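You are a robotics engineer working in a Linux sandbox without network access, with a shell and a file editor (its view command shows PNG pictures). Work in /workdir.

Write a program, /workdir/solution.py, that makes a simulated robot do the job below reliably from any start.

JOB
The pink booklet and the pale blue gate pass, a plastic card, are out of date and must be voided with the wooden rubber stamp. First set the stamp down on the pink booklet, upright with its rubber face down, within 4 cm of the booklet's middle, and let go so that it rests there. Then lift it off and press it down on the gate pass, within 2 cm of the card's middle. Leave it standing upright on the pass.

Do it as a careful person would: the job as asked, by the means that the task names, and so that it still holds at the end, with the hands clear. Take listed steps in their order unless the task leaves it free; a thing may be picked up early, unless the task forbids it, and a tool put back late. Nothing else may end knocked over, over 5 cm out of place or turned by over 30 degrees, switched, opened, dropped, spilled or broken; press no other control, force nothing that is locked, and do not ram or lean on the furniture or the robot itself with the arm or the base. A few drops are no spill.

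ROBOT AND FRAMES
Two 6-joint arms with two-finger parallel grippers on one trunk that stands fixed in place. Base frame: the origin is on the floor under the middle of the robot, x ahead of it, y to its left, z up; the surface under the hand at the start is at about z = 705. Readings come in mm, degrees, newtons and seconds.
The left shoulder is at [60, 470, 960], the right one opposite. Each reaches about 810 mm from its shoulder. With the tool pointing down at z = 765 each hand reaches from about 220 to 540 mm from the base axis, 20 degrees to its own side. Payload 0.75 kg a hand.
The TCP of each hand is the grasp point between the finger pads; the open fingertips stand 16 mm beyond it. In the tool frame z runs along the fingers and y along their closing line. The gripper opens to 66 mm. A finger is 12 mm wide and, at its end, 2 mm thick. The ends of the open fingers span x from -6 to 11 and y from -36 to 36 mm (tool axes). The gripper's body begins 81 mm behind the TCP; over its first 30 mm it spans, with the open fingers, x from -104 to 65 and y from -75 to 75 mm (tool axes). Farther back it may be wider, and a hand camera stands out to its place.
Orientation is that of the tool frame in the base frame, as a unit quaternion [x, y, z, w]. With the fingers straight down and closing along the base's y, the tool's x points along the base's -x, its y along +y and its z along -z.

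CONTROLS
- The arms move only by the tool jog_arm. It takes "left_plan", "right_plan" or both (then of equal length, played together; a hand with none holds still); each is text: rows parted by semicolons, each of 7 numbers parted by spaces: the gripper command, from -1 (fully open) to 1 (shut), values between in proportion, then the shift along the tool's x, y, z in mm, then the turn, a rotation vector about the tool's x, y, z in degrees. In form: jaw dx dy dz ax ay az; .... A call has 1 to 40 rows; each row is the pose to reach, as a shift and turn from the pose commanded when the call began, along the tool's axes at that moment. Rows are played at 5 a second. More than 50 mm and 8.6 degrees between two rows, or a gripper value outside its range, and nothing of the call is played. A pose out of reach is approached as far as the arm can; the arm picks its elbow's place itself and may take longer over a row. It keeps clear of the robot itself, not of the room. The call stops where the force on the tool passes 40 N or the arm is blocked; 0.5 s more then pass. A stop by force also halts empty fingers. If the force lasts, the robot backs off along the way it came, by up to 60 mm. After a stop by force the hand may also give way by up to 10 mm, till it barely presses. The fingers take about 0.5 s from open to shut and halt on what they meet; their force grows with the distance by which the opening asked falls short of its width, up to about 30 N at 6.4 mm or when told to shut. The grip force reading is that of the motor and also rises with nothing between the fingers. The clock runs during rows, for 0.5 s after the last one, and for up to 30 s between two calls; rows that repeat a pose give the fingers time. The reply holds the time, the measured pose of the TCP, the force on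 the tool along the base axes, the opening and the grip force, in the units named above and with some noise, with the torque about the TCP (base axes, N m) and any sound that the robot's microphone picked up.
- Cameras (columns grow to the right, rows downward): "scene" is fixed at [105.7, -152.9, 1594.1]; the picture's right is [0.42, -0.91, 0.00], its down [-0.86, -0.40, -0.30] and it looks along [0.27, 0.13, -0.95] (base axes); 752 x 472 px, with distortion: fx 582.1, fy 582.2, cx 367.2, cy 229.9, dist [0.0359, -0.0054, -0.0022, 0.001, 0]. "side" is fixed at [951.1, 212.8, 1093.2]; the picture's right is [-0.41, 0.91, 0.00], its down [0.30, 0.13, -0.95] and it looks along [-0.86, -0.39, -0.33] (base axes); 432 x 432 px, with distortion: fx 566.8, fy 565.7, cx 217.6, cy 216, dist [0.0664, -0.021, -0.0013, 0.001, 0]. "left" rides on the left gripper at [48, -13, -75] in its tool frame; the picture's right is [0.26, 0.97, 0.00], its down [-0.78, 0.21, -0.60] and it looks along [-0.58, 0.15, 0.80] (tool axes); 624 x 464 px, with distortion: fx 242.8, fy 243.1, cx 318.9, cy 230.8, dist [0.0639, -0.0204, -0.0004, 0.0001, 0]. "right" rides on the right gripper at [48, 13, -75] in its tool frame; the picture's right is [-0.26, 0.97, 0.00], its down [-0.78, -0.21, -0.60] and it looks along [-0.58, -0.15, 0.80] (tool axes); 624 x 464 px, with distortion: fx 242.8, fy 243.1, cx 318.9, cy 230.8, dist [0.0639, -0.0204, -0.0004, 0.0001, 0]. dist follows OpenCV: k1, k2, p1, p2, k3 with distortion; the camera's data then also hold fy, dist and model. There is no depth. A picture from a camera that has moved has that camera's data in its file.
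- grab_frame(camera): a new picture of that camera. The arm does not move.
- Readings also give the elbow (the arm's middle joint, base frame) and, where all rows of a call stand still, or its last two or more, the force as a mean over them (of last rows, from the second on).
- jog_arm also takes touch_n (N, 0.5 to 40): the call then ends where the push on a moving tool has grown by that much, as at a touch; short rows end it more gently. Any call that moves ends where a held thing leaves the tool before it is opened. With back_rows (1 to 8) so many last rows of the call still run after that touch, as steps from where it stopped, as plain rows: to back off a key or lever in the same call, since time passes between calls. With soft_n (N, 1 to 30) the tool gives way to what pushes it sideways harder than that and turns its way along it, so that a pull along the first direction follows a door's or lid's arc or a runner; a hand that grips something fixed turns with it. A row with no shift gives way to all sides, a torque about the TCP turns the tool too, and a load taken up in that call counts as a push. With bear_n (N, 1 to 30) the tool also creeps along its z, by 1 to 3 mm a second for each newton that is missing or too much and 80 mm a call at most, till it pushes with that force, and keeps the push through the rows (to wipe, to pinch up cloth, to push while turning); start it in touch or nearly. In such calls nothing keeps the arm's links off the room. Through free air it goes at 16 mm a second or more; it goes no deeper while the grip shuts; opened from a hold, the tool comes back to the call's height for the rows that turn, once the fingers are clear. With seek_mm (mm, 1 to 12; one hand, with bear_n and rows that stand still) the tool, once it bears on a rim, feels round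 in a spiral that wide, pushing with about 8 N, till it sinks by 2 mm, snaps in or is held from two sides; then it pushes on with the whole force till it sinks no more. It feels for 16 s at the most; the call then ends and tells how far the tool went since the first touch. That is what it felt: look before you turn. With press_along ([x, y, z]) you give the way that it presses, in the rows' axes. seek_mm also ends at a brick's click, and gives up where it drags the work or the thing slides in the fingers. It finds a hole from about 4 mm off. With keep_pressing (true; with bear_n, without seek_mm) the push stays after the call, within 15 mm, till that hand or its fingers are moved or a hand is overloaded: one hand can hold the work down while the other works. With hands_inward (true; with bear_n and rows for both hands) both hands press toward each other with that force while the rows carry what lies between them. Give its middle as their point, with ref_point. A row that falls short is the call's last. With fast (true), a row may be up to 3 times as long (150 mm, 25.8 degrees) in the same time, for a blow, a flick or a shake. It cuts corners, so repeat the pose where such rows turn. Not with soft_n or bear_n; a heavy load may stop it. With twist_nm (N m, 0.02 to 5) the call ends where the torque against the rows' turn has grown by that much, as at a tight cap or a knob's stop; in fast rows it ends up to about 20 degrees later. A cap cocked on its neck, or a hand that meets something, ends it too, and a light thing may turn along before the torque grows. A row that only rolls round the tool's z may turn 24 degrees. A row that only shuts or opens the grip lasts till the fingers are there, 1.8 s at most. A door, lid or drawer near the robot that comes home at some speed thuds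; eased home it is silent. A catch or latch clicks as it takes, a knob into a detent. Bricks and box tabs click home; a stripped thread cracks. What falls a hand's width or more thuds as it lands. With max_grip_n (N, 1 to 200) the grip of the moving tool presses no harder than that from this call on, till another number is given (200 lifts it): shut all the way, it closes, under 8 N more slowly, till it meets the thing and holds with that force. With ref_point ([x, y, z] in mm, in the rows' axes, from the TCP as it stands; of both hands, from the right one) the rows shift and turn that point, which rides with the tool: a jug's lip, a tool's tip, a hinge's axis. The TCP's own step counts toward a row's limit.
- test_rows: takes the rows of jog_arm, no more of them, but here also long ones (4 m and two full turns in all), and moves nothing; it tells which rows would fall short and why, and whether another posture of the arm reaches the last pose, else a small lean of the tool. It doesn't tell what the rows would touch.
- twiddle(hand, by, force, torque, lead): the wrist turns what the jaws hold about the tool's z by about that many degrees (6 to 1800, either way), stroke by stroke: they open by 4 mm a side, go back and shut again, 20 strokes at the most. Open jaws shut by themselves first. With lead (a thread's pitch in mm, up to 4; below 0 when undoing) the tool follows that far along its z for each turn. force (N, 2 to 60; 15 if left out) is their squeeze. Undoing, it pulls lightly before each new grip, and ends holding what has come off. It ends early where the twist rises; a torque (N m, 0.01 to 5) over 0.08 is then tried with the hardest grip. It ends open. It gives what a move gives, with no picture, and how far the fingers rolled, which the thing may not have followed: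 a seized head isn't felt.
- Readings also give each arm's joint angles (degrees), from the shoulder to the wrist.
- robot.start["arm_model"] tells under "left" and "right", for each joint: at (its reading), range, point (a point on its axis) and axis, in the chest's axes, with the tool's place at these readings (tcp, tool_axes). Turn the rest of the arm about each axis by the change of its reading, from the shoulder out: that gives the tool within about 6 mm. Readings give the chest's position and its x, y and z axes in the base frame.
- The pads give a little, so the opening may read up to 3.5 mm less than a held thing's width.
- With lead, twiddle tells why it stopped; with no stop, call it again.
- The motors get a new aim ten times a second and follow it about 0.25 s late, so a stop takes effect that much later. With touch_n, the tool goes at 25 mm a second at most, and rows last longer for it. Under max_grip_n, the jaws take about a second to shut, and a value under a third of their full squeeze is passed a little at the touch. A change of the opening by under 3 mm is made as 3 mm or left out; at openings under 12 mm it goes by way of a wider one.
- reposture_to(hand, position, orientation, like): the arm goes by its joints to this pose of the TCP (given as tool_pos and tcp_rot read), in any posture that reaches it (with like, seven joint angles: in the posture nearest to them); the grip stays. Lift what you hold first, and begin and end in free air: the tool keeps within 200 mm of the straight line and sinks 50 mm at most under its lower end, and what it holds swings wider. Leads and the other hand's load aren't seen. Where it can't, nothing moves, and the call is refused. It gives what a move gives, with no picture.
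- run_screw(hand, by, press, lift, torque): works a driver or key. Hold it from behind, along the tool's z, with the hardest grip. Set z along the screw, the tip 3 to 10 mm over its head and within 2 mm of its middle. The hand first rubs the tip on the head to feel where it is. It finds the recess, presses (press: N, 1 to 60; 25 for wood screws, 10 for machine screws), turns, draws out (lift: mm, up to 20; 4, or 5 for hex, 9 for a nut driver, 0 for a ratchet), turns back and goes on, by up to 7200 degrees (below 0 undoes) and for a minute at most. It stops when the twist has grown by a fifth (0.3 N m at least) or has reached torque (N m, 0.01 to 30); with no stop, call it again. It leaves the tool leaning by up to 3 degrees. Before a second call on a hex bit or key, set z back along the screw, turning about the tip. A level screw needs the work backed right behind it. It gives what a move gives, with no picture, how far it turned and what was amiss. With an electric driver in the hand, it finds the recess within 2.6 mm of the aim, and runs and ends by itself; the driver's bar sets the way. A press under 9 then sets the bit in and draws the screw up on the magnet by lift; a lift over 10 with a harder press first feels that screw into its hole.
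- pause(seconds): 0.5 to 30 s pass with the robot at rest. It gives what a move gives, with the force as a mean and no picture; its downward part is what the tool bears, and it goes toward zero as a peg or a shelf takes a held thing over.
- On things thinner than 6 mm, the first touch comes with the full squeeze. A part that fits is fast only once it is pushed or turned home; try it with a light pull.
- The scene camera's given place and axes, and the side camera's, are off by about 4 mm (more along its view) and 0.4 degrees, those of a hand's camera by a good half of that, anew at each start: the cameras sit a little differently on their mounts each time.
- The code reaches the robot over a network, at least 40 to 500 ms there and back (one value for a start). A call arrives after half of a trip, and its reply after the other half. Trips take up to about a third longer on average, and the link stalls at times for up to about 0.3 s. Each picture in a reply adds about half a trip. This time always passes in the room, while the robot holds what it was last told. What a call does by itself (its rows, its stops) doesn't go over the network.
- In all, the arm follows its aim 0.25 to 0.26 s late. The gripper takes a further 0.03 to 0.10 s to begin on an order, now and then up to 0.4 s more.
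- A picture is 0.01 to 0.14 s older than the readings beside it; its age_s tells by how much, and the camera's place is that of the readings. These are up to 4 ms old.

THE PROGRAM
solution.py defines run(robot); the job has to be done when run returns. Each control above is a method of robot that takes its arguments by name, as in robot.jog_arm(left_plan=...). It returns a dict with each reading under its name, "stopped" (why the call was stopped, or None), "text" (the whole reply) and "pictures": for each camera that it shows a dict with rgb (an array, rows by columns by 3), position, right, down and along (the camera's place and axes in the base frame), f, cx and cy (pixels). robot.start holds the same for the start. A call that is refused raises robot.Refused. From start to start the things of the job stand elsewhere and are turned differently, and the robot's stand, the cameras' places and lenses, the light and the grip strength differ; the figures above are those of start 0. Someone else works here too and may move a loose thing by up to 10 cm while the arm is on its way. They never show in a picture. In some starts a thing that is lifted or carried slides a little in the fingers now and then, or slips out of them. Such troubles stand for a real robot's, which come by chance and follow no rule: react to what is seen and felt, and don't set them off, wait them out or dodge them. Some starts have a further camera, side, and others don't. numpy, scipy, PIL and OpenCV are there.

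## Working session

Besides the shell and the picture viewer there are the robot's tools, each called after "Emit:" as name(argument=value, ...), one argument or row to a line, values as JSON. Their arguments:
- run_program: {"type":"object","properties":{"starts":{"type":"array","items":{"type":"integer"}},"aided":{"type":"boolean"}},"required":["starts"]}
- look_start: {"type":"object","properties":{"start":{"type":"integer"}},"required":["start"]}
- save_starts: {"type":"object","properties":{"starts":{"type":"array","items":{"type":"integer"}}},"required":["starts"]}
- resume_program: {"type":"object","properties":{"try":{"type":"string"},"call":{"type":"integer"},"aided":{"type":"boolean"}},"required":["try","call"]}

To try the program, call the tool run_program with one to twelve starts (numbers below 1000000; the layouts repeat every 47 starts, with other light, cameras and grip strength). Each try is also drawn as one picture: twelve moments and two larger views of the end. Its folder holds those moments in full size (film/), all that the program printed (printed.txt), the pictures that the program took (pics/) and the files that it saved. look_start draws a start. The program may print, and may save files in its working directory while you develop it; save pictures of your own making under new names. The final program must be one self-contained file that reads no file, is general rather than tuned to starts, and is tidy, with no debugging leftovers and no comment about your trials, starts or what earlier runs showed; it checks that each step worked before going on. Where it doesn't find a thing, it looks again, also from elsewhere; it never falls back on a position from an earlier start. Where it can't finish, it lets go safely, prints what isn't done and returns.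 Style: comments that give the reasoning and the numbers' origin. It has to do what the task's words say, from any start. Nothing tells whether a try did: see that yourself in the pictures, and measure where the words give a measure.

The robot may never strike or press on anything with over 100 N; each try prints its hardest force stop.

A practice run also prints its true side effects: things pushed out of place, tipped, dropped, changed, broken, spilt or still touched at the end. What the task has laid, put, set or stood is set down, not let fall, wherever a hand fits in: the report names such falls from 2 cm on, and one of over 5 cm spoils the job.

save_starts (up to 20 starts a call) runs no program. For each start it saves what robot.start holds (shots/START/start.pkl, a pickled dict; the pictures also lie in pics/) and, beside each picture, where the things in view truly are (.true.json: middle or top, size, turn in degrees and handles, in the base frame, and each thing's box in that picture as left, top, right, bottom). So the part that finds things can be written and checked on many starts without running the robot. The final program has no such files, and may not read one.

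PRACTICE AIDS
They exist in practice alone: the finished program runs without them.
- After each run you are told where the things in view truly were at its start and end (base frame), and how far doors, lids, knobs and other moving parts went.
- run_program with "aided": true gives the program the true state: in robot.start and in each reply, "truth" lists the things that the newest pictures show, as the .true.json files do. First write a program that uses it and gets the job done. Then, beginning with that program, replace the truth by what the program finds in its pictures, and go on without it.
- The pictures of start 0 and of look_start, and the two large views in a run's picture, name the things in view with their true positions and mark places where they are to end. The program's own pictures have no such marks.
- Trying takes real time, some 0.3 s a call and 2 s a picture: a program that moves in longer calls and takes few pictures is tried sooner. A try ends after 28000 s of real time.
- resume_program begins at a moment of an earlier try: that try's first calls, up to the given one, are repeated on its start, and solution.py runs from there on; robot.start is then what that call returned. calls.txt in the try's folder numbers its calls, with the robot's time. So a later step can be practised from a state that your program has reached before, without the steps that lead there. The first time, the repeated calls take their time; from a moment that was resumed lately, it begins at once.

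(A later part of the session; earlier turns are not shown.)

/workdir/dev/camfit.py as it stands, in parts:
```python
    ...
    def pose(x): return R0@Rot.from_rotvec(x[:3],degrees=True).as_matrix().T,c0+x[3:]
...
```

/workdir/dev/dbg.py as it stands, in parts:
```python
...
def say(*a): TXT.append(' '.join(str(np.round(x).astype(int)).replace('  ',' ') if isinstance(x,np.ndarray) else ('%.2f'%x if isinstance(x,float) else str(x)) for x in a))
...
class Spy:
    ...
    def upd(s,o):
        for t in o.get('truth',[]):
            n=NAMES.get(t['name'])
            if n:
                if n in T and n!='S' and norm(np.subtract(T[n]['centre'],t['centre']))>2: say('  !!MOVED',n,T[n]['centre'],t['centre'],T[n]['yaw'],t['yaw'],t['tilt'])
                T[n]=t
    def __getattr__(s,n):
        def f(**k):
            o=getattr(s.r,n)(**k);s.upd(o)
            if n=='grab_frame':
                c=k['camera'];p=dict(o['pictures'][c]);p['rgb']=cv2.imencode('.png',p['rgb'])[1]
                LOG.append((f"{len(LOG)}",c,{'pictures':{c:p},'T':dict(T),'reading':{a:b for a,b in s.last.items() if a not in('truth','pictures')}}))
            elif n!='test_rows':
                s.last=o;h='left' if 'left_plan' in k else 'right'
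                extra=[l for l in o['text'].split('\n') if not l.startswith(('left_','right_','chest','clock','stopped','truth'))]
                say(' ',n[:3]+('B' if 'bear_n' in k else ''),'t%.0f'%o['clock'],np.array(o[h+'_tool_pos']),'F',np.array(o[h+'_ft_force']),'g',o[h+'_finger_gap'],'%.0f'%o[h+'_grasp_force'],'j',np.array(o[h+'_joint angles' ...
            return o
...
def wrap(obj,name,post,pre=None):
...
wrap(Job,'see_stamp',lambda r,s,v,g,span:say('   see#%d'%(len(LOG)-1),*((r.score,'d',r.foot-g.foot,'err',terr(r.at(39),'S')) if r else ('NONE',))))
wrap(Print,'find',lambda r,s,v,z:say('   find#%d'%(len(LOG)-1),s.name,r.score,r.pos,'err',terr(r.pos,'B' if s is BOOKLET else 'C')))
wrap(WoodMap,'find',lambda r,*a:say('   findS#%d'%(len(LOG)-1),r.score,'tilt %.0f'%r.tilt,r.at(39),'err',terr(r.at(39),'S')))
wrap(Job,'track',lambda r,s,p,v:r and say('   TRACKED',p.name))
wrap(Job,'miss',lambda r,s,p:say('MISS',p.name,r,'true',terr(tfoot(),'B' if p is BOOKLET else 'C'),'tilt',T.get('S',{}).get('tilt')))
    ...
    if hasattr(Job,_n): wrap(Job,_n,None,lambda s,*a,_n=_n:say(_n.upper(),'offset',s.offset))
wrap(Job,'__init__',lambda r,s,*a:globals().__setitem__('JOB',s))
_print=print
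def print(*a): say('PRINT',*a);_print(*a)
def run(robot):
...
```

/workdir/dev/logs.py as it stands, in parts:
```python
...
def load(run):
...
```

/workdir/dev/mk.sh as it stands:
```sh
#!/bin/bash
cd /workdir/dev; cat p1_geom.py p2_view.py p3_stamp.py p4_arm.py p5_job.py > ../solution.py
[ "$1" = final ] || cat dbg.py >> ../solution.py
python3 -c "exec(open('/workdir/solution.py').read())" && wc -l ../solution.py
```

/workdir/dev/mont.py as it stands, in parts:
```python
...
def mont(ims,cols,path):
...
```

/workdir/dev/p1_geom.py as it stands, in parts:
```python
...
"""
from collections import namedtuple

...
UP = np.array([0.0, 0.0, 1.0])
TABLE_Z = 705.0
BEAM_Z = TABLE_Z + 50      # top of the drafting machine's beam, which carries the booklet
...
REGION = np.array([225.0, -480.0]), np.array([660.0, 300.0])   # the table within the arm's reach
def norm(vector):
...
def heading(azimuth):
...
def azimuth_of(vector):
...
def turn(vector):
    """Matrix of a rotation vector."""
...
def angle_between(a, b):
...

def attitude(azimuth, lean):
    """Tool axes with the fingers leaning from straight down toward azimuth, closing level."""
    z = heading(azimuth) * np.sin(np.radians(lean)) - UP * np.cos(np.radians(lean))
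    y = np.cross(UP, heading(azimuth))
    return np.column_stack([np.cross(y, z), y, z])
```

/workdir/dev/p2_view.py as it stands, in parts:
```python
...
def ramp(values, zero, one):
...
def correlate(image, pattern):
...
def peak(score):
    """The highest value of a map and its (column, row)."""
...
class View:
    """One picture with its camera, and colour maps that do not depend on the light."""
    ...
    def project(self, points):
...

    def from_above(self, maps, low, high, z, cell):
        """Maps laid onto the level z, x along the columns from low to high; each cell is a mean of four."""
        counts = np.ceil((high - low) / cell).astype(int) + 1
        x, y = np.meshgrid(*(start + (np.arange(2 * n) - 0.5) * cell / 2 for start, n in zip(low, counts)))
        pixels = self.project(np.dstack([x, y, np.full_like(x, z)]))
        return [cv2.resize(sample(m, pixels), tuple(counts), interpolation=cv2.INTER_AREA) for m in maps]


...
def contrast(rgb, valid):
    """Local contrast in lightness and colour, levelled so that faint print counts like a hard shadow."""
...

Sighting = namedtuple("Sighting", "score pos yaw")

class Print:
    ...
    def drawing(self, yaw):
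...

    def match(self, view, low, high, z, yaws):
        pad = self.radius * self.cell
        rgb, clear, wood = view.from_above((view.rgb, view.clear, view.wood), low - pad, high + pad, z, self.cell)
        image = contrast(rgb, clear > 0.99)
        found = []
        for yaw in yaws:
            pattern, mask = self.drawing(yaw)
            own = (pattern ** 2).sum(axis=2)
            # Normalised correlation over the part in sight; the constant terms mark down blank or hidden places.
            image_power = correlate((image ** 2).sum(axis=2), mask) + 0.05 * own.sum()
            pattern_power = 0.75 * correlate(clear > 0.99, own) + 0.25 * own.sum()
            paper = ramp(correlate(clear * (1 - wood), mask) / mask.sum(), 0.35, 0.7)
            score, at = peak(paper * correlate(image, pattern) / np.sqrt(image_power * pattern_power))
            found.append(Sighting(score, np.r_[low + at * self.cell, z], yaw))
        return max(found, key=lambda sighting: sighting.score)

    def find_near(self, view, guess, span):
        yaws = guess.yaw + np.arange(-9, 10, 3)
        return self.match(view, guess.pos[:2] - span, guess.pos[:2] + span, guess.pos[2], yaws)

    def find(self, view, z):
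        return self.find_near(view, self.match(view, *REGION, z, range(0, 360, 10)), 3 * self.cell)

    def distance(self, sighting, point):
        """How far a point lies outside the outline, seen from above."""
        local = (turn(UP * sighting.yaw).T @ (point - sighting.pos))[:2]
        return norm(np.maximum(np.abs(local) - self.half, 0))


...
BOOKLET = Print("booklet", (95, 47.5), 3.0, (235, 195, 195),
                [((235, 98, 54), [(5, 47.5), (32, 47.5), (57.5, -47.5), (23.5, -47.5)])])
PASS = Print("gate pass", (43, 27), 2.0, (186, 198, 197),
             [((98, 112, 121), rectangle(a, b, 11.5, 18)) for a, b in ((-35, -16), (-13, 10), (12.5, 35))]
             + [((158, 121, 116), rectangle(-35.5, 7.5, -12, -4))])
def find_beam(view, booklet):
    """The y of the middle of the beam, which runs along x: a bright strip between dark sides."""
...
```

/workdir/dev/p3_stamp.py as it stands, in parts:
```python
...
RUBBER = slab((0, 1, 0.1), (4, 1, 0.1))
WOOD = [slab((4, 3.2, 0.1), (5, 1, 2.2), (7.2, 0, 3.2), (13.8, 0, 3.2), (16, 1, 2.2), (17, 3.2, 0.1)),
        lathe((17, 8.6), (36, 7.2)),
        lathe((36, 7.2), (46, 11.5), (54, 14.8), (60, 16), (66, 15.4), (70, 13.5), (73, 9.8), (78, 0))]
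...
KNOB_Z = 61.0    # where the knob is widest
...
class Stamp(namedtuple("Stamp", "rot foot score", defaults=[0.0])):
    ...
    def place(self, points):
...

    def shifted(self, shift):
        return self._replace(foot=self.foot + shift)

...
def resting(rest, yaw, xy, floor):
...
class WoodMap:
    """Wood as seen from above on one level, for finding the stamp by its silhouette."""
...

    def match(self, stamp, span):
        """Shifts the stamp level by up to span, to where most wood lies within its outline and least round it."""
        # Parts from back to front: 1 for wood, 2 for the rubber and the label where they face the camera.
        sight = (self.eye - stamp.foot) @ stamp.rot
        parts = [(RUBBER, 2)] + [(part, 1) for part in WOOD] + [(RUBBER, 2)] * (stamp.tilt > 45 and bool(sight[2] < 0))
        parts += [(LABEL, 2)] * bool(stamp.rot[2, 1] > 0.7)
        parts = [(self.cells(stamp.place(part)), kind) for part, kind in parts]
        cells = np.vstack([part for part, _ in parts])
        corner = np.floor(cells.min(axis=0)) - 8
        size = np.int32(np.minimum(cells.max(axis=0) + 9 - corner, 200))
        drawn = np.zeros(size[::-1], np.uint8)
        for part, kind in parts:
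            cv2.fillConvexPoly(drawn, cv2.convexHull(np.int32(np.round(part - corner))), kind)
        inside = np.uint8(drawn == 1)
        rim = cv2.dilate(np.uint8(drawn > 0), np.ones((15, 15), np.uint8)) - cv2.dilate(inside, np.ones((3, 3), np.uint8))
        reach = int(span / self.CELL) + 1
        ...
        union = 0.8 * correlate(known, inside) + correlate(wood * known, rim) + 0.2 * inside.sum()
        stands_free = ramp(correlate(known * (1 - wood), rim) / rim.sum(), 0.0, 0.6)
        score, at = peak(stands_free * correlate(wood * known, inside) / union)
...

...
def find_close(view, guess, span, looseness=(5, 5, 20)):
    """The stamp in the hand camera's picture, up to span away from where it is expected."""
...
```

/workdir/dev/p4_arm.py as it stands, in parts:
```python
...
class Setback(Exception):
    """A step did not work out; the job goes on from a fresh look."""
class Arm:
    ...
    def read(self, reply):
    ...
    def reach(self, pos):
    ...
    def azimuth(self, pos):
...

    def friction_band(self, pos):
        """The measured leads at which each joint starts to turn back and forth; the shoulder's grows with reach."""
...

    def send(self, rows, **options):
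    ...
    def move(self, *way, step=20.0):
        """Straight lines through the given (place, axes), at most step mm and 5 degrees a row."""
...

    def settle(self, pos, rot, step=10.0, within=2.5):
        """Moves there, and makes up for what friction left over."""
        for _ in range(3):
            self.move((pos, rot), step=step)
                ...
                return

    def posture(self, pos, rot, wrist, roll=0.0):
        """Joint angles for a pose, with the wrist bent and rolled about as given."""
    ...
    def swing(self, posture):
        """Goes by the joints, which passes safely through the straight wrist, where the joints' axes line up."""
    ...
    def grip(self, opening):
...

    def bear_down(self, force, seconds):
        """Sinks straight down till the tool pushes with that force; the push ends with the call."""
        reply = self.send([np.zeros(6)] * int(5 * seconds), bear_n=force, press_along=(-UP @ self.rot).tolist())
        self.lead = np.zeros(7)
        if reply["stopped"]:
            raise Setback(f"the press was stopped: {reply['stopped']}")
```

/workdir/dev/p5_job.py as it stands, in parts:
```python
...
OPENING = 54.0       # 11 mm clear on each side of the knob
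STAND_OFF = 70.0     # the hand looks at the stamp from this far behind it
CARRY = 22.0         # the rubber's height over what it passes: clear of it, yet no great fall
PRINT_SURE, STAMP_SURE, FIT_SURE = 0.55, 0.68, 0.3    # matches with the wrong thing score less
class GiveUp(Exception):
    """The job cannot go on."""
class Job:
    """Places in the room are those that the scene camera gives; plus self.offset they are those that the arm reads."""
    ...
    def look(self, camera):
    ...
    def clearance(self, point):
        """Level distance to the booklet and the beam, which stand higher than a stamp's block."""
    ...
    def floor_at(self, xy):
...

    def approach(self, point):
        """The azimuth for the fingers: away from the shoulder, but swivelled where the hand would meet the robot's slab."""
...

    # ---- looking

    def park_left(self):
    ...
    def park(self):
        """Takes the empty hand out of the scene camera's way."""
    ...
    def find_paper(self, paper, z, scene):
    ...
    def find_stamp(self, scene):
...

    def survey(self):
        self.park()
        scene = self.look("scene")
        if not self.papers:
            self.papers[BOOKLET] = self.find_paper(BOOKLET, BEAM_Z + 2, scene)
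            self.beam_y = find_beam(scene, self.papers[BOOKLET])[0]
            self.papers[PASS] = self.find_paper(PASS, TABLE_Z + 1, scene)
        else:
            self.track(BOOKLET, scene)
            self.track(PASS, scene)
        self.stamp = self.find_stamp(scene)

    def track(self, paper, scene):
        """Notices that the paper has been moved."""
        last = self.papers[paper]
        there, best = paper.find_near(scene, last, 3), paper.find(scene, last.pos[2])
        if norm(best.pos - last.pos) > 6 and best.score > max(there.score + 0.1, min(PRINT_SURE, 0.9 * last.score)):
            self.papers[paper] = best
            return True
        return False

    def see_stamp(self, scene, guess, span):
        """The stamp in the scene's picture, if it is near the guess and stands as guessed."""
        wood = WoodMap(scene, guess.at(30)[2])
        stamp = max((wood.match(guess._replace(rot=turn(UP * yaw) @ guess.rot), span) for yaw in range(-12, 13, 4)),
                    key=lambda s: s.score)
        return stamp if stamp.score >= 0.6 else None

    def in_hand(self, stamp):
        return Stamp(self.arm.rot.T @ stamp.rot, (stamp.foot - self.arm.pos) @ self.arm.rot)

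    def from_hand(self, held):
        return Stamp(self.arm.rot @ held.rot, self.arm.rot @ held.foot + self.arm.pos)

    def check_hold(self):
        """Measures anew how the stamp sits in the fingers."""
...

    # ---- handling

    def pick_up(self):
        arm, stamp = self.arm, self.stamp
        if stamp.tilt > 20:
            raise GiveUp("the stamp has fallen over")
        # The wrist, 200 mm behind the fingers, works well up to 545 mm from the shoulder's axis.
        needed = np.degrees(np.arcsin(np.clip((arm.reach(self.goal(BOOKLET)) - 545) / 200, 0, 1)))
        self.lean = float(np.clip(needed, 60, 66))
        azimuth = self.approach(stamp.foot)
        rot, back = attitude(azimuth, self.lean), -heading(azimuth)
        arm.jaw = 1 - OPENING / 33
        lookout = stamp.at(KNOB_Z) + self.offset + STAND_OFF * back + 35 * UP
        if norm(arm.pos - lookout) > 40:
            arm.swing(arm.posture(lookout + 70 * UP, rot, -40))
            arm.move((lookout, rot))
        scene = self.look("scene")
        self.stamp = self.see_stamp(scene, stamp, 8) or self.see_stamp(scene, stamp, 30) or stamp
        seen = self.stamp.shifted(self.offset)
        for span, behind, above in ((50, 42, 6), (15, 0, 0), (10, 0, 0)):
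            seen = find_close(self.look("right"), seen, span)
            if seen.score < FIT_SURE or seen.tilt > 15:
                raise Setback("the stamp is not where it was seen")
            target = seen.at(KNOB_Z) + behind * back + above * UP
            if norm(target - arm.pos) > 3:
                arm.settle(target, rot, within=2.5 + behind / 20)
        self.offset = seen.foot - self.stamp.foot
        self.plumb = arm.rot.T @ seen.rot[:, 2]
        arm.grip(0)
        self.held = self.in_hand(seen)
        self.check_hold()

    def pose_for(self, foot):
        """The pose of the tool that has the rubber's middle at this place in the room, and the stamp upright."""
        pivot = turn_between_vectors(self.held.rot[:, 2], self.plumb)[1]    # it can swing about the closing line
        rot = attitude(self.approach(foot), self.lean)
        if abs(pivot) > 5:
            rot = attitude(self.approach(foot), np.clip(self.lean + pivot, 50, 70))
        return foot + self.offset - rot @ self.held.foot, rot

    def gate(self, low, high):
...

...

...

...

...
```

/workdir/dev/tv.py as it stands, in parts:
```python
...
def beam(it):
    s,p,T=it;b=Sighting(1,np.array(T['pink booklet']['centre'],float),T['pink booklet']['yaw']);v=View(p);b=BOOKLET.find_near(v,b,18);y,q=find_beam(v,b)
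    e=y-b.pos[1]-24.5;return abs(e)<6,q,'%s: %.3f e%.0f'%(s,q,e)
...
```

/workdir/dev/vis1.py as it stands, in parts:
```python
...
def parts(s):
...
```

```bash
cd /workdir/dev; cat > tr.sh <<'E'
#!/bin/bash
sed "s/\.0\b//g; s/  */ /g; s/\[ /[/g; s/, /,/g" /workdir/runs/$1/trace.txt | grep -v "find#.*booklet.*zzz" | cut -c1-${2:-170}
E
./tr.sh 010_start40
```

```text
 jog t6 [358 444 1147] F [-11 0 -12] g 66.10 0 j [1 95 -1] left joints allow a turn about the tool's z of: [170,-170]
SURVEY offset [0 0 0]
 jog t10 [438 -433 918] F [13 3 -6] g 66.10 0 j [0 -15 1] right joints allow a turn about the tool's z of: [170,-180]
 find#0 booklet 0.83 [438 132 757] err [0 -2 1]
 find#0 gate pass 0.90 [425 -176 706] err [-4 -2 0]
 findS#0 0.92 tilt 0 [255 39 744] err [-6 0 0]
PICK_UP offset [0 0 0]
 jog t17 [268 -31 870] F [-8 -9 5] g 53.90 0 j [-77 -43 41] right joints allow a turn about the tool's z of: [130,-210]
 jog t18 [265 -31 802] F [-5 -8 8] g 53.90 0 j [-68 -46 28] right joints allow a turn about the tool's z of: [140,-90]
 see#1 0.92 d [0 0 0] err [-6 0 0]
 close#2 0.41 tilt 2 d [-1 -1 -8] err [-7 -1 -8] inhand [3 -1 82] T [261,39,744] 0
 jog t21 [262 -4 762] F [-5 -9 9] g 53.90 0 j [-62 -46 25] right joints allow a turn about the tool's z of: [150,-60]
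 close#3 0.45 tilt 2 d [-2 7 -1] err [-8 6 -9] inhand [-21 2 46] T [261,39,744] 0
 jog t23 [253 44 756] F [-5 -12 8] g 53.90 0 j [-60 -41 29] right joints allow a turn about the tool's z of: [140,-50]
 close#4 0.46 tilt 4 d [2 3 1] err [-6 9 -8] inhand [-4 -2 2] T [261,39,744] 0
 jog t24 [255 48 758] F [-6 -11 8] g 53.90 0 j [-61 -41 30] right joints allow a turn about the tool's z of: [140,-50]
 jog t25 [255 49 758] F [-2 -5 6] g 26.20 24 j [-61 -41 30] right joints allow a turn about the tool's z of: [140,-50]
 close#5 0.47 tilt 4 d [1 2 -1] err [-6 10 -8] inhand [0 -1 1] T [262,40,744] 0
CARRY offset [3 12 -7]
 jog t27 [254 45 776] F [8 10 -13] g 26.20 24 j [-60 -39 31] right joints allow a turn about the tool's z of: [140,-80]
 close#6 0.52 tilt 3 d [0 0 0] err [-5 10 -8] inhand [0 -1 1] T [260,35,763] 1
 find#7 booklet 0.83 [438 132 757] err [0 -2 1]
 jog t29 [290 73 777] F [-3 -12 8] g 26.20 24 j [-35 -29 22] right joints allow a turn about the tool's z of: [150,-70]
 close#8 0.51 tilt 3 d [0 1 0] err [-5 13 -7] inhand [-1 -2 1] T [296,62,762] 1
 jog t31 [288 72 827] F [6 13 -12] g 26.20 24 j [-42 -25 30] right joints allow a turn about the tool's z of: [140,-200]
 close#9 0.44 tilt 4 d [0 0 -1] err [-3 12 -7] inhand [-1 -2 2] T [293,61,812] 1
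 find#10 booklet 0.83 [438 132 757] err [0 -2 1]
 jog t35 [424 158 827] F [0 -16 9] g 26.20 24 j [-34 3 35] right joints allow a turn about the tool's z of: [150,-230]
 jog t36 [426 161 831] F [0 -13 12] g 26.20 24 j [-37 3 37] right joints allow a turn about the tool's z of: [160,-230]
 close#11 0.50 tilt 4 d [0 0 0] err [1 10 -5] inhand [-1 -2 2] T [428,151,814] 1
 find#12 booklet 0.30 [237 -21 757] err [-201 -155 1]
 see#12 0.61 d [-2 2 0] err [-2 -1 2]
SET_DOWN offset [5 11 -7]
 jog t38 [422 162 817] F [0 -9 10] g 26.20 24 j [-40 2 40] right joints allow a turn about the tool's z of: [190,-270]
 close#13 0.46 tilt 3 d [1 0 0] err [1 10 -6] inhand [0 -3 2] T [425,152,800] 1
 jog t39 [425 162 813] F [1 -14 14] g 26.20 24 j [-40 1 40] right joints allow a turn about the tool's z of: [190,-350]
 !!MOVED B [438,134,756] [440,137,756] -138.00 -138.00 0
 jogB t43 [427 164 813] F [-1 -8 15] g 26.20 24 j [-45 1 45] right joints allow a turn about the tool's z of: [150,-350]
 close#14 0.45 tilt 3 d [0 1 0] err [1 10 -6] inhand [-1 -2 3] T [429,155,796] 1
 jog t44 [426 162 803] F [1 -6 7] g 54.20 0 j [-45 1 45] right joints allow a turn about the tool's z of: [0,-350]
 jog t46 [427 159 797] F [-2 11 -11] g 54.20 0 j [-45 0 45] right hand out of reach,approached as far as the arm can: row 2 (row 2: the arm can't take that pose from this
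PRINT Trying again: the right arm fell short.
 jog t47 [426 158 797] F [-1 11 -10] g 54.20 0 j [-44 0 45] right joints allow a turn about the tool's z of: [350,-350]
SURVEY offset [5 11 -5]
 jog t49 [432 155 891] F [-1 -1 -8] g 54.20 0 j [-10 10 10] right joints allow a turn about the tool's z of: [170,-190]
 jog t55 [438 -439 927] F [13 0 -4] g 54.20 0 j [-2 -16 2] right joints allow a turn about the tool's z of: [170,-180]
 find#15 booklet 0.68 [438 135 757] err [-3 -2 1]
 find#15 gate pass 0.90 [425 -176 706] err [-4 -2 0]
 findS#15 0.77 tilt 0 [428 153 796] err [-2 -3 0]
PICK_UP offset [5 11 -5]
 jog t63 [400 100 909] F [-11 -15 2] g 54.20 0 j [6 1 -6] right joints allow a turn about the tool's z of: [210,-310]
 jog t65 [395 100 838] F [3 3 5] g 54.20 0 j [2 -8 -2] right joints allow a turn about the tool's z of: [180,-170]
 see#16 0.76 d [0 0 0] err [-2 -3 0]
 close#17 0.53 tilt 3 d [-11 1 0] err [-8 9 -5] inhand [-14 10 73] T [429,156,796] 0
 jog t67 [398 126 809] F [-9 -17 6] g 54.20 0 j [8 -7 -8] right joints allow a turn about the tool's z of: [190,-170]
 jog t68 [400 129 814] F [1 2 -8] g 54.20 0 j [9 -8 -8] right joints allow a turn about the tool's z of: [190,-170]
 jog t69 [399 127 817] F [12 16 -11] g 54.20 0 j [11 -7 -10] right joints allow a turn about the tool's z of: [190,-170]
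 close#18 0.53 tilt 4 d [0 1 1] err [-8 10 -4] inhand [-19 1 40] T [429,156,796] 0
 jog t71 [421 164 808] F [-17 -16 8] g 54.20 0 j [11 2 -11] right joints allow a turn about the tool's z of: [220,-190]
 jog t72 [423 166 812] F [-3 -2 -7] g 54.20 0 j [9 2 -9] right joints allow a turn about the tool's z of: [210,-190]
 close#19 0.46 tilt 4 d [3 -1 1] err [-5 10 -3] inhand [-2 -2 -1] T [429,156,796] 0
 jog t73 [426 165 815] F [15 16 -13] g 54.20 0 j [11 2 -10] right joints allow a turn about the tool's z of: [220,-190]
 jog t74 [426 165 816] F [11 11 -4] g 26.60 24 j [14 2 -14] right joints allow a turn about the tool's z of: [220,-190]
 close#20 0.45 tilt 3 d [3 -2 0] err [-5 11 -3] inhand [1 -1 0] T [431,154,796] 1
CARRY offset [0 10 -3]
 jog t76 [426 163 832] F [11 16 -11] g 26.60 24 j [4 4 -4] right joints allow a turn about the tool's z of: [190,-180]
 close#21 0.47 tilt 4 d [0 0 0] err [-4 10 -4] inhand [1 -1 0] T [430,152,813] 1
 find#22 booklet 0.31 [231 -24 757] err [-210 -160 1]
 jog t78 [426 162 837] F [16 24 -10] g 26.60 24 j [3 4 -3] right joints allow a turn about the tool's z of: [190,-190]
 close#23 0.50 tilt 4 d [0 0 0] err [-3 9 -3] inhand [0 -1 0] T [431,152,818] 1
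 find#24 booklet 0.31 [231 -21 757] err [-210 -157 1]
 see#24 0.61 d [3 0 0] err [0 -1 0]
SET_DOWN offset [-3 10 -3]
 jog t80 [421 162 821] F [0 5 3] g 26.60 24 j [-8 2 8] right joints allow a turn about the tool's z of: [200,-210]
 close#25 0.45 tilt 4 d [0 0 0] err [-3 9 -4] inhand [1 -1 0] T [425,152,802] 1
 jog t82 [421 164 815] F [-9 -21 7] g 26.60 24 j [-4 2 5] right joints allow a turn about the tool's z of: [210,-220]
 !!MOVED B [441,136,756] [442,139,756] -138.00 -138.00 0
 jogB t85 [422 167 815] F [-8 -20 10] g 26.60 24 j [-6 1 6] right joints allow a turn about the tool's z of: [240,-290]
 close#26 0.42 tilt 3 d [-1 -1 0] err [-5 9 -4] inhand [1 -1 -1] T [427,156,796] 1
 jog t87 [421 165 808] F [-7 -17 6] g 53.50 0 j [-6 1 6] right joints allow a turn about the tool's z of: [240,-290]
 jog t89 [386 103 835] F [10 17 -9] g 53.50 0 j [2 -10 -1] right joints allow a turn about the tool's z of: [180,-170]
 pau t92 [386 103 835] F [9 16 -8] g 53.50 0 j [2 -10 -1] 
 close#27 0.55 tilt 5 d [-4 1 -1] err [-8 11 -5] inhand [-17 3 72] T [427,156,796] 0
 find#28 booklet 0.60 [441 138 757] err [-1 -1 1]
 see#28 0.76 d [0 0 0] err [-2 -3 0]
MISS booklet 25.04 true [-15 17 1] tilt 0
PICK_UP offset [-3 10 -4]
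 see#29 0.76 d [0 0 0] err [-2 -3 0]
 close#30 0.55 tilt 3 d [-4 3 -1] err [-9 10 -5] inhand [-17 3 72] T [427,156,796] 0
 jog t95 [397 128 816] F [-9 -16 6] g 53.50 0 j [8 -7 -7] right joints allow a turn about the tool's z of: [190,-170]
 close#31 0.55 tilt 4 d [0 1 0] err [-8 11 -5] inhand [-20 1 39] T [427,156,796] 0
 jog t97 [418 166 808] F [-17 -16 7] g 53.50 0 j [11 2 -11] right joints allow a turn about the tool's z of: [220,-200]
 jog t98 [418 164 807] F [19 19 -12] g 53.50 0 j [12 1 -11] right joints allow a turn about the tool's z of: [280,-240]
 jog t99 [419 166 813] F [0 1 -8] g 53.50 0 j [13 1 -13] right joints allow a turn about the tool's z of: [290,-230]
 close#32 0.45 tilt 4 d [3 0 2] err [-5 11 -3] inhand [-3 -2 0] T [427,156,796] 0
 jog t100 [422 167 817] F [1 2 -8] g 53.50 0 j [13 2 -13] right joints allow a turn about the tool's z of: [210,-190]
 !!MOVED B [442,139,756] [445,137,756] -138.00 -137.00 0
 jog t102 [423 167 818] F [3 4 -2] g 26.60 24 j [14 2 -14] right joints allow a turn about the tool's z of: [210,-190]
 close#33 0.41 tilt 3 d [2 -1 0] err [-4 10 -3] inhand [2 -1 1] T [428,156,797] 1
CARRY offset [1 11 -2]
 jog t103 [423 164 833] F [10 15 -10] g 26.90 24 j [3 4 -3] right joints allow a turn about the tool's z of: [190,-180]
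 close#34 0.49 tilt 5 d [0 0 0] err [-3 10 -4] inhand [2 -2 1] T [427,154,812] 1
 find#35 gate pass 0.64 [439 -170 706] err [10 4 0]
 TRACKED gate pass
 jog t107 [431 4 846] F [10 13 -10] g 26.60 24 j [4 -19 -3] right joints allow a turn about the tool's z of: [180,-170]
 close#36 0.42 tilt 3 d [-1 -1 -1] err [-2 11 -4] inhand [3 -2 0] T [435,-9,826] 1
 jog t109 [432 3 790] F [-8 -10 8] g 26.60 24 j [3 -26 -2] right joints allow a turn about the tool's z of: [170,-170]
 close#37 0.45 tilt 3 d [0 1 0] err [-4 12 -5] inhand [3 -1 0] T [436,-11,770] 1
 find#38 gate pass 0.36 [253 -58 706] err [-176 116 0]
 jog t113 [439 -153 791] F [8 8 -13] g 26.60 24 j [3 -41 0] right joints allow a turn about the tool's z of: [170,-170]
 close#39 0.43 tilt 4 d [3 1 -2] err [2 15 -7] inhand [4 -2 4] T [440,-168,771] 1
 find#40 gate pass 0.39 [521 -94 706] err [92 80 0]
 see#40 0.72 d [-2 -9 0] err [1 -6 -5]
SET_DOWN offset [2 20 -2]
 jog t116 [438 -145 781] F [-7 -7 10] g 26.90 24 j [5 -43 -2] right joints allow a turn about the tool's z of: [170,-170]
 close#41 0.45 tilt 3 d [1 0 0] err [2 14 -7] inhand [3 -3 5] T [439,-161,762] 1
 jog t118 [437 -145 771] F [-5 -6 10] g 26.60 24 j [5 -44 -2] right joints allow a turn about the tool's z of: [170,-170]
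 jogB t121 [443 -140 765] F [-8 -7 17] g 26.60 24 j [5 -48 -2] right joints allow a turn about the tool's z of: [170,-170]
 close#42 0.44 tilt 3 d [0 0 0] err [2 15 -7] inhand [3 -3 5] T [445,-156,745] 1
 jog t123 [438 -142 753] F [-4 -3 7] g 53.50 0 j [4 -46 -2] right joints allow a turn about the tool's z of: [170,-170]
 jog t125 [381 -190 778] F [8 5 -13] g 53.50 0 j [5 -52 -1] right joints allow a turn about the tool's z of: [170,-170]
 pau t128 [381 -190 778] F [6 4 -12] g 53.50 0 j [5 -52 -1] 
 close#43 0.43 tilt 2 d [7 10 -5] err [9 26 -12] inhand [-28 1 92] T [445,-156,745] 0
 find#44 gate pass 0.41 [521 -96 706] err [92 78 0]
 see#44 0.82 d [-9 -8 0] err [-2 -3 0]
MISS gate pass 11.20 true [16 18 0] tilt 0
 jog t132 [381 -189 900] F [-1 -2 -11] g 53.50 0 j [9 -27 -6] right joints allow a turn about the tool's z of: [180,-170]
 jog t134 [436 -434 920] F [10 1 -9] g 53.50 0 j [0 -15 1] right joints allow a turn about the tool's z of: [170,-170]
PRINT Done.
```

```bash
cd /workdir/dev; cat > sh.py <<'E'
import sys,logs;from mont import mont
exec(''.join(open(f).read() for f in('p1_geom.py','p2_view.py','p3_stamp.py')))
# usage: sh.py RUN idx... : scene pictures are shown from above, hand pictures halved
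ims=[];L=None
for a in sys.argv[1:]:
    if '_' in a: L=logs.load(a);continue
    mark=a.endswith('m');t,c,p,o=L[int(a.rstrip('m'))];v=View(p)
    if c=='scene':
        rgb,cl=v.from_above([v.rgb,v.clear],np.array([200,-330.]),np.array([620,230.]),706,1.4)
        if mark: rgb[...,2]+=(1-cl)*90
        im=np.clip(rgb,0,255).astype(np.uint8).transpose(1,0,2)[::-1,::-1].copy()
    else: im=cv2.resize(p['rgb'][::-1,::-1],(401,298),interpolation=cv2.INTER_AREA)
    cv2.putText(im,a,(4,18),0,.6,(255,255,0),2);ims.append(im)
mont(ims,min(len(ims),3 if len(ims)!=4 and len(ims)<7 else 4),'m1.png')
E
python3 sh.py 010_start40 12m 35m 38m 40m 44m 28m
```

```text
(no output)
```

View /workdir/dev/m1.png

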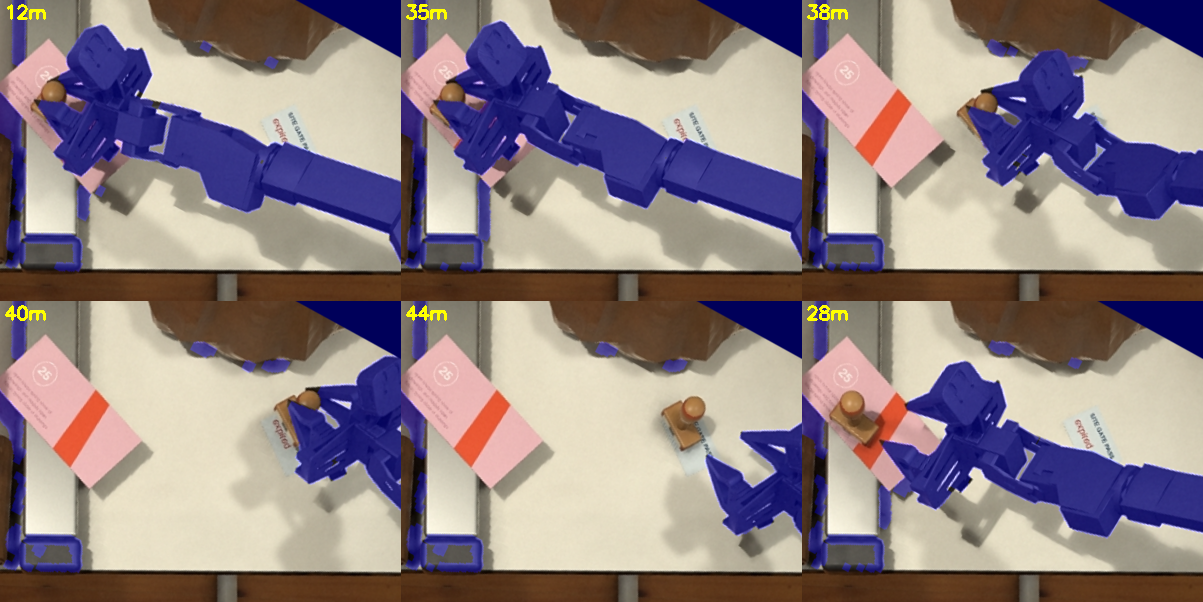

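```bash
cd /workdir/dev; python3 - <<'E'
s=open('p2_view.py').read()
s=s.replace('"score pos yaw")','"score pos yaw in_sight")')
a=s.index('    def match(self, view, low');b=s.index('    def distance(self')
s=s[:a]+'''    def match(self, view, low, high, z, yaws):
        pad = self.radius * self.cell
        rgb, clear, wood = view.from_above((view.rgb, view.clear, view.wood), low - pad, high + pad, z, self.cell)
        clear = clear > 0.99
        image, found = contrast(rgb, clear), []
        for yaw in yaws:
            pattern, mask = self.drawing(yaw)
            own = (pattern ** 2).sum(axis=2)
            # Normalised correlation over the part in sight; the constant terms mark down blank or hidden places.
            in_sight = correlate(clear, own) / own.sum()
            power = (correlate((image ** 2).sum(axis=2), mask) + 0.05 * own.sum()) * (0.75 * in_sight + 0.25) * own.sum()
            not_wood = ramp(correlate(clear * wood, mask) / (correlate(clear, mask) + 1), 0.6, 0.3)
            score, at = peak(not_wood * correlate(image, pattern) / np.sqrt(power))
            found.append(Sighting(score, np.r_[low + at * self.cell, z], yaw, in_sight[at[1], at[0]]))
        return max(found, key=lambda sighting: sighting.score)

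    def find_near(self, view, guess, span):
        yaws = guess.yaw + np.arange(-6, 7, 3)
        return self.match(view, guess.pos[:2] - span, guess.pos[:2] + span, guess.pos[2], yaws)

    def find(self, view, z, region=REGION):
        return self.find_near(view, self.match(view, *region, z, range(0, 360, 10)), 3 * self.cell)

'''+s[b:]
s=s.replace('''    def from_above(self''','''    def hiding(self, parts):
        """The same view with these convex bodies counted as out of sight."""
        view = copy.copy(self)
        view.clear = self.clear.copy()
        for part in parts:
            hull = cv2.convexHull(np.int32(np.round(self.project(part))))
            cv2.polylines(cv2.fillConvexPoly(view.clear, hull, 0), [hull], True, 0, 5)
        return view

    def from_above(self''')
open('p2_view.py','w').write(s)
s=open('p1_geom.py').read()
s=s.replace("from collections","import copy\nfrom collections")
s=s.replace('''def attitude(''','''def tipping(a, b):
    """Rotation vector that takes the direction a to the direction b the shortest way."""
    axis = np.cross(a, b)
    return axis / (norm(axis) + 1e-9) * angle_between(a, b)


def attitude(''')
open('p1_geom.py','w').write(s)
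s=open('p3_stamp.py').read()
s=s.replace("def match(self, stamp, span):","def match(self, stamp, span, free_rim=0.6):").replace("rim.sum(), 0.0, 0.6)","rim.sum(), 0.0, free_rim)")
open('p3_stamp.py','w').write(s)
s=open('p4_arm.py').read()
a=s.index('    def bear_down')
s=s[:a]+'''    def bear_down(self, force, seconds):
        """Sinks straight down till the tool pushes with that force, then lets up so that the hand won't drop as it opens."""
        up = UP @ self.rot
        reply = self.send([np.zeros(6)] * int(5 * seconds), bear_n=force, press_along=(-up).tolist())
        self.lead = np.zeros(7)
        if reply["stopped"]:
            raise Setback(f"the press was stopped: {reply['stopped']}")
        self.send([np.r_[up * (force + 8), 0, 0, 0]] * 2)    # the arm gives about 1 mm a newton, and sticks over 8 mm


'''
s=s.replace('''    def settle(self, pos, rot, step=10.0, within=2.5):
        """Moves there, and makes up for what friction left over."""
        for _ in range(3):''','''    def settle(self, pos, rot, step=10.0, within=4.0):
        """Moves there, and makes up for what friction left over."""
        for _ in range(3):''')
s=s.replace('''    def friction_band''','''    def pose(self, pos, swivel, lean):
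        """The hand at pos, pointing away from the shoulder but for the swivel. With none, the wrist need not twist."""
        return pos, attitude(self.azimuth(pos) + swivel, lean)

    def friction_band''')
open('p4_arm.py','w').write(s)

s=open('p5_job.py').read()
a=s.index('    def approach(self');b=s.index('    # ---- looking')
s=s[:a]+'''    def swivel(self, point, stand_off=STAND_OFF):
        """How far the hand must turn out of the arm's plane to keep off the robot's slab, there and so far behind."""
        for swivel in range(0, 60, 2):
            x, y, _ = heading(self.arm.azimuth(point) + swivel)
            # The slab begins at x = 177; the hand reaches 87 mm back and 75 mm to the side; 15 mm to spare.
            if point[0] - stand_off * x > 177 + 87 * x + 75 * y + 15 or x < -0.17:
                break
        return swivel

    def backward(self, point):
        return -heading(self.arm.azimuth(point) + self.swivel(point))

'''+s[b:]
a=s.index('    def track(self');b=s.index('    def in_hand')
s=s[:a]+'''    def track(self, paper, scene):
        """Keeps up with a paper that somebody has moved, and tells whether it was. The arm may hide part of it."""
        last = self.papers[paper]
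        there = paper.find_near(scene, last, 3)
        best = paper.find(scene, last.pos[2], (last.pos[:2] - 125, last.pos[:2] + 125))
        if best.score >= PRINT_SURE and best.in_sight > 0.4 and (best.score > there.score + 0.1 or best.score > last.score):
            self.papers[paper] = best
            return norm(best.pos - last.pos) > 6
        if there.in_sight > 0.5 and there.score < 0.4 * last.score:
            del self.papers[paper]
            raise Setback(f"the {paper.name} is no longer where it was")
        return False

    def see_stamp(self, scene, guess, span):
        """The stamp in the scene's picture, if it is near the guess and stands as guessed."""
        wood = WoodMap(scene, guess.at(30)[2])
        stamp = max((wood.match(guess._replace(rot=turn(UP * yaw) @ guess.rot), span, 0.2) for yaw in range(-12, 13, 4)),
                    key=lambda s: s.score)
        return stamp if stamp.score >= 0.6 else None

'''+s[b:]
a=s.index('    def survey');b=s.index('    def track')
s=s[:a]+'''    def survey(self):
        """Looks the table over with the arm out of the way, for whatever's place is not known."""
        self.park()
        scene = self.look("scene")
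        for paper, z in (BOOKLET, BEAM_Z + 2), (PASS, TABLE_Z + 1):
            if paper not in self.papers:
                self.papers[paper] = self.find_paper(paper, z, scene)
        if self.beam_y is None:
            self.beam_y = find_beam(scene, self.papers[BOOKLET])[0]
        if self.held is None:
            self.stamp = self.find_stamp(scene)

'''+s[b:]
a=s.index('    # ---- handling')
s=s[:a]+'''    # ---- handling

    def pick_up(self):
        arm, stamp = self.arm, self.stamp
        if stamp.tilt > 20:
            raise GiveUp("the stamp has fallen over")
        # The wrist, 200 mm behind the fingers, works well up to 545 mm from the shoulder's axis.
        needed = np.degrees(np.arcsin(np.clip((arm.reach(self.goal(BOOKLET)) - 545) / 200, 0, 1)))
        self.lean = float(np.clip(needed, 60, 66))
        swivel, back = self.swivel(stamp.foot), self.backward(stamp.foot)
        arm.jaw = 1 - OPENING / 33
        lookout = stamp.at(KNOB_Z) + self.offset + STAND_OFF * back + 35 * UP
        if norm(arm.pos - lookout) > 40:
            arm.swing(arm.posture(*arm.pose(lookout + 70 * UP, swivel, self.lean), -40))
            arm.move(arm.pose(lookout, swivel, self.lean))
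            self.stamp = self.see_stamp(self.look("scene"), stamp, 30) or stamp
        seen = self.stamp.shifted(self.offset)
        for span, behind, above in ((50, 42, 6), (15, 0, 0), (10, 0, 0)):
            seen = find_close(self.look("right"), seen, span)
            if seen.score < FIT_SURE or seen.tilt > 15:
                raise Setback("the stamp is not where it was seen")
            target = seen.at(KNOB_Z) + behind * back + above * UP
            if norm(target - arm.pos) > 4.5:
                arm.settle(*arm.pose(target, swivel, self.lean), within=4 + behind / 15)
        self.offset = seen.foot - self.stamp.foot
        self.plumb = arm.rot.T @ seen.rot[:, 2]
        arm.grip(0)
        self.held = self.in_hand(seen)
        self.check_hold()

    def pose_for(self, foot):
        """The pose of the tool that has the rubber's middle at this place in the room, and the stamp upright."""
        pivot = tipping(self.held.rot[:, 2], self.plumb)[1]    # it can swing about the closing line
        lean = np.clip(self.lean + pivot, 50, 70) if abs(pivot) > 5 else self.lean
        _, rot = self.arm.pose(foot + self.offset, self.swivel(foot), lean)
        return self.arm.pose(foot + self.offset - rot @ self.held.foot, self.swivel(foot), lean)

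    def foot(self):
        return self.from_hand(self.held).foot - self.offset

    def bring(self, foot, step=15.0):
        """Carries the stamp there in a straight line, and checks that it is still held."""
        start = self.foot()
        count = int(norm(foot - start) / 35) + 1
        self.arm.move(*(self.pose_for(start + (foot - start) * (i + 1) / count) for i in range(count)), step=step)
        self.check_hold()

    def gate(self, low, high):
        """The place on the table, on the way from low to high, where the stamp can rise or sink clear of the booklet."""
        point, back = low.copy(), self.backward(low)
        while self.clearance(point) < 55:
            point += 4 * back
        way = (high - point) * (1, 1, 0)
        while self.clearance(point + 4 * way / norm(way)) >= 55:
            point += 4 * way / norm(way)
        return point

    def travel(self, to):
        """Carries the stamp to just over a place, keeping it low and changing level only beside the booklet."""
        here = self.foot()
        here[2] = self.floor_at(here[:2]) if here[2] > BEAM_Z - 15 else TABLE_Z
        if self.foot()[2] < here[2] + CARRY / 2:
            self.bring(here + CARRY * UP, 8)
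        if abs(to[2] - here[2]) > 20:
            gate = self.gate(*sorted((here, to), key=lambda point: point[2]))
            for z in here[2], to[2]:
                self.bring(np.r_[gate[:2], z + CARRY])
        if norm(self.foot() - to - CARRY * UP) > 5:
            self.bring(to + CARRY * UP)

    def sight_held(self, paper):
        """Sees the held stamp and the paper in one picture. Tells whether the paper was moved."""
        scene, read = self.look("scene"), self.from_hand(self.held)
        seen = self.see_stamp(scene, read.shifted(-self.offset), 35)
        if seen:    # the fingers hide part of it, so the last measure keeps some weight
            self.offset += 0.75 * (read.foot - seen.foot - self.offset)
        return self.track(paper, scene.hiding(read.shifted(-self.offset).parts()))

    def carry(self, paper):
        """Takes the stamp to just over the paper, stopping short of it first, where the hand does not hide it."""
        for _ in range(4):
            goal = self.goal(paper)
            if norm((self.foot() - goal)[:2]) > 40:
                self.travel(goal + np.clip(self.arm.reach(goal) - 260, 40, 90) * self.backward(goal))
                if self.sight_held(paper):
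                    continue
            self.travel(goal)
            if not self.sight_held(paper) and norm((self.foot() - goal)[:2]) < 10:
                return
        raise Setback(f"the stamp could not be brought over the {paper.name}")

    def set_down(self, paper, force):
        arm, goal = self.arm, self.goal(paper)
        swivel, back = self.swivel(goal), self.backward(goal)
        aim = goal + 0.4 * force * back    # the wrist bends under the push, which slides the stamp outward
        self.bring(aim + 10 * UP, 6)
        arm.move(self.pose_for(aim), step=3)
        arm.bear_down(force, 3)
        self.check_hold()
        seen, lean = self.from_hand(self.held), angle_between(arm.rot[:, 2], -UP)
        self.offset[2] = seen.foot[2] - goal[2]
        arm.grip(OPENING)
        self.held = None
        arm.move(*(arm.pose(arm.pos + behind * back + above * UP, swivel, lean) for behind, above in ((35, 8), (STAND_OFF, 35))), step=10)
        self.robot.pause(seconds=2)
        seen = find_close(self.look("right"), seen, 20)
        if seen.score < FIT_SURE or seen.tilt > 15:
            raise Setback(f"the stamp does not stand on the {paper.name}")
        self.stamp = seen.shifted(-self.offset)

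    def miss(self, paper):
        """How far from the paper's middle the stamp stands."""
        scene = self.look("scene")
        upright = resting("upright", azimuth_of(self.stamp.rot[:, 0]), self.stamp.foot[:2], self.papers[paper].pos[2])
        self.stamp = self.see_stamp(scene, upright, 35) or upright
        self.track(paper, scene.hiding(self.stamp.parts()))
        return norm(self.stamp.foot - self.papers[paper].pos)

    def stamp_on(self, paper, force, within):
        for _ in range(6):
            try:
                if len(self.papers) < 2 or (self.held is None and self.stamp is None):
                    self.survey()
                if self.held is None:
                    self.pick_up()
                self.carry(paper)
                self.set_down(paper, force)
                if self.miss(paper) <= within:
                    return
            except Setback as setback:
                print(f"Trying again: {setback}.")
                if self.held is None:
                    self.stamp = None
                    self.arm.grip(OPENING)
        raise GiveUp(f"the stamp could not be set on the {paper.name}")


def run(robot):
    job = Job(robot)
    try:
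        job.park_left()
        job.stamp_on(BOOKLET, 3, 33)
        job.stamp_on(PASS, 12, 13)
        job.arm.move((job.arm.pos + 50 * UP, job.arm.rot))
        print("Done.")
    except GiveUp as why:
        print(f"Not done: {why}.")
'''
open('p5_job.py','w').write(s)
s=open('p3_stamp.py').read()
s=s.replace('''    def shifted(self''','''    def parts(self):
        return [self.place(part) for part in [RUBBER] + WOOD]

    def shifted(self''')
open('p3_stamp.py','w').write(s)
s=open('dbg.py').read()
s=s.replace("if not l.startswith(('left_','right_','chest','clock','stopped','truth'))]","if not l.startswith(('left_','right_','chest','clock','stopped','truth')) and 'joints allow' not in l and l.strip()]")
s=s.replace("*extra)","*(['!!']+extra if extra or o['stopped'] else []))")
s=s.replace(">2: say('  !!MOVED'",">6: say('  !!MOVED'")
s=s.replace("wrap(Print,'find',lambda r,s,v,z:say('   find#%d'%(len(LOG)-1),s.name,r.score,r.pos,","wrap(Print,'find',lambda r,s,v,z,*a:say('   find#%d'%(len(LOG)-1),s.name[0],r.score,'v%.1f'%r.in_sight,")
s=s.replace("say('   TRACKED'","say('   !!TRACKED'").replace("say('PRINT'","say('!!PRINT'")
s=s.replace("wrap(Job,'__init__'","""wrap(Job,'check_hold',lambda r,s:(s.held.foot is not None) and (angle_between(s.held.rot[:,2],s.plumb)>6 or norm(s.held.at(61))>8) and say('   !!HOLD',s.held.at(61),'piv',tipping(s.held.rot[:,2],s.plumb),'gap',s.arm.gap))
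wrap(Job,'__init__'""")
open('dbg.py','w').write(s)
s=open('tv.py').read()
s=s.replace("T['pink booklet']['yaw']);v","T['pink booklet']['yaw'],1);v")
open('tv.py','w').write(s)
E
cat > sm.sh <<'E'
#!/bin/bash
for d in /workdir/runs/$1*; do echo "== $(basename $d) $(grep -c . $d/trace.txt)"; grep -E '!!|MISS|CARRY|Error|NONE' $d/trace.txt | grep -v 'PRINT Done' | sed "s/\.0\b//g; s/  */ /g; s/\[ /[/g; s/, /,/g; s/!!//" | cut -c1-150 | head -${2:-14} | tr '\n' ';'; echo; done
E
chmod +x sm.sh; ./mk.sh; python3 tv.py book card
```

```text
900 ../solution.py
== book 76 17s median 0.75
good 5bk_far: 0.42 e6 | 5cd_hover: 0.44 e6 | 5cd_back: 0.44 e6 | 5end: 0.44 e6 | 5survey: 0.45 e6 | 5: 0.45 e6 | 5cd_far: 0.47 e6 | 10bk_hover: 0.51 e1 | 58: 0.53 e6
bad 15: 0.35 e232 | 5bk_back: 0.36 e246 | 5bk_hover: 0.37 e240
== card 76 26s median 0.77
good 3: 0.40 e2 | 58: 0.45 e9 | 55: 0.47 e1 | 39: 0.54 e7 | 12: 0.55 e3 | 10cd_far: 0.57 e3 | 38: 0.59 e8 | 26: 0.60 e6 | 25: 0.60 e6
bad 10cd_back: 0.40 e187 | 18: 0.42 e414 | 10cd_hover: 0.45 e373 | 10end: 0.45 e373 | 21: 0.47 e257 | 5cd_hover: 0.50 e394 | 5cd_back: 0.50 e396 | 5end: 0.51 e396
```

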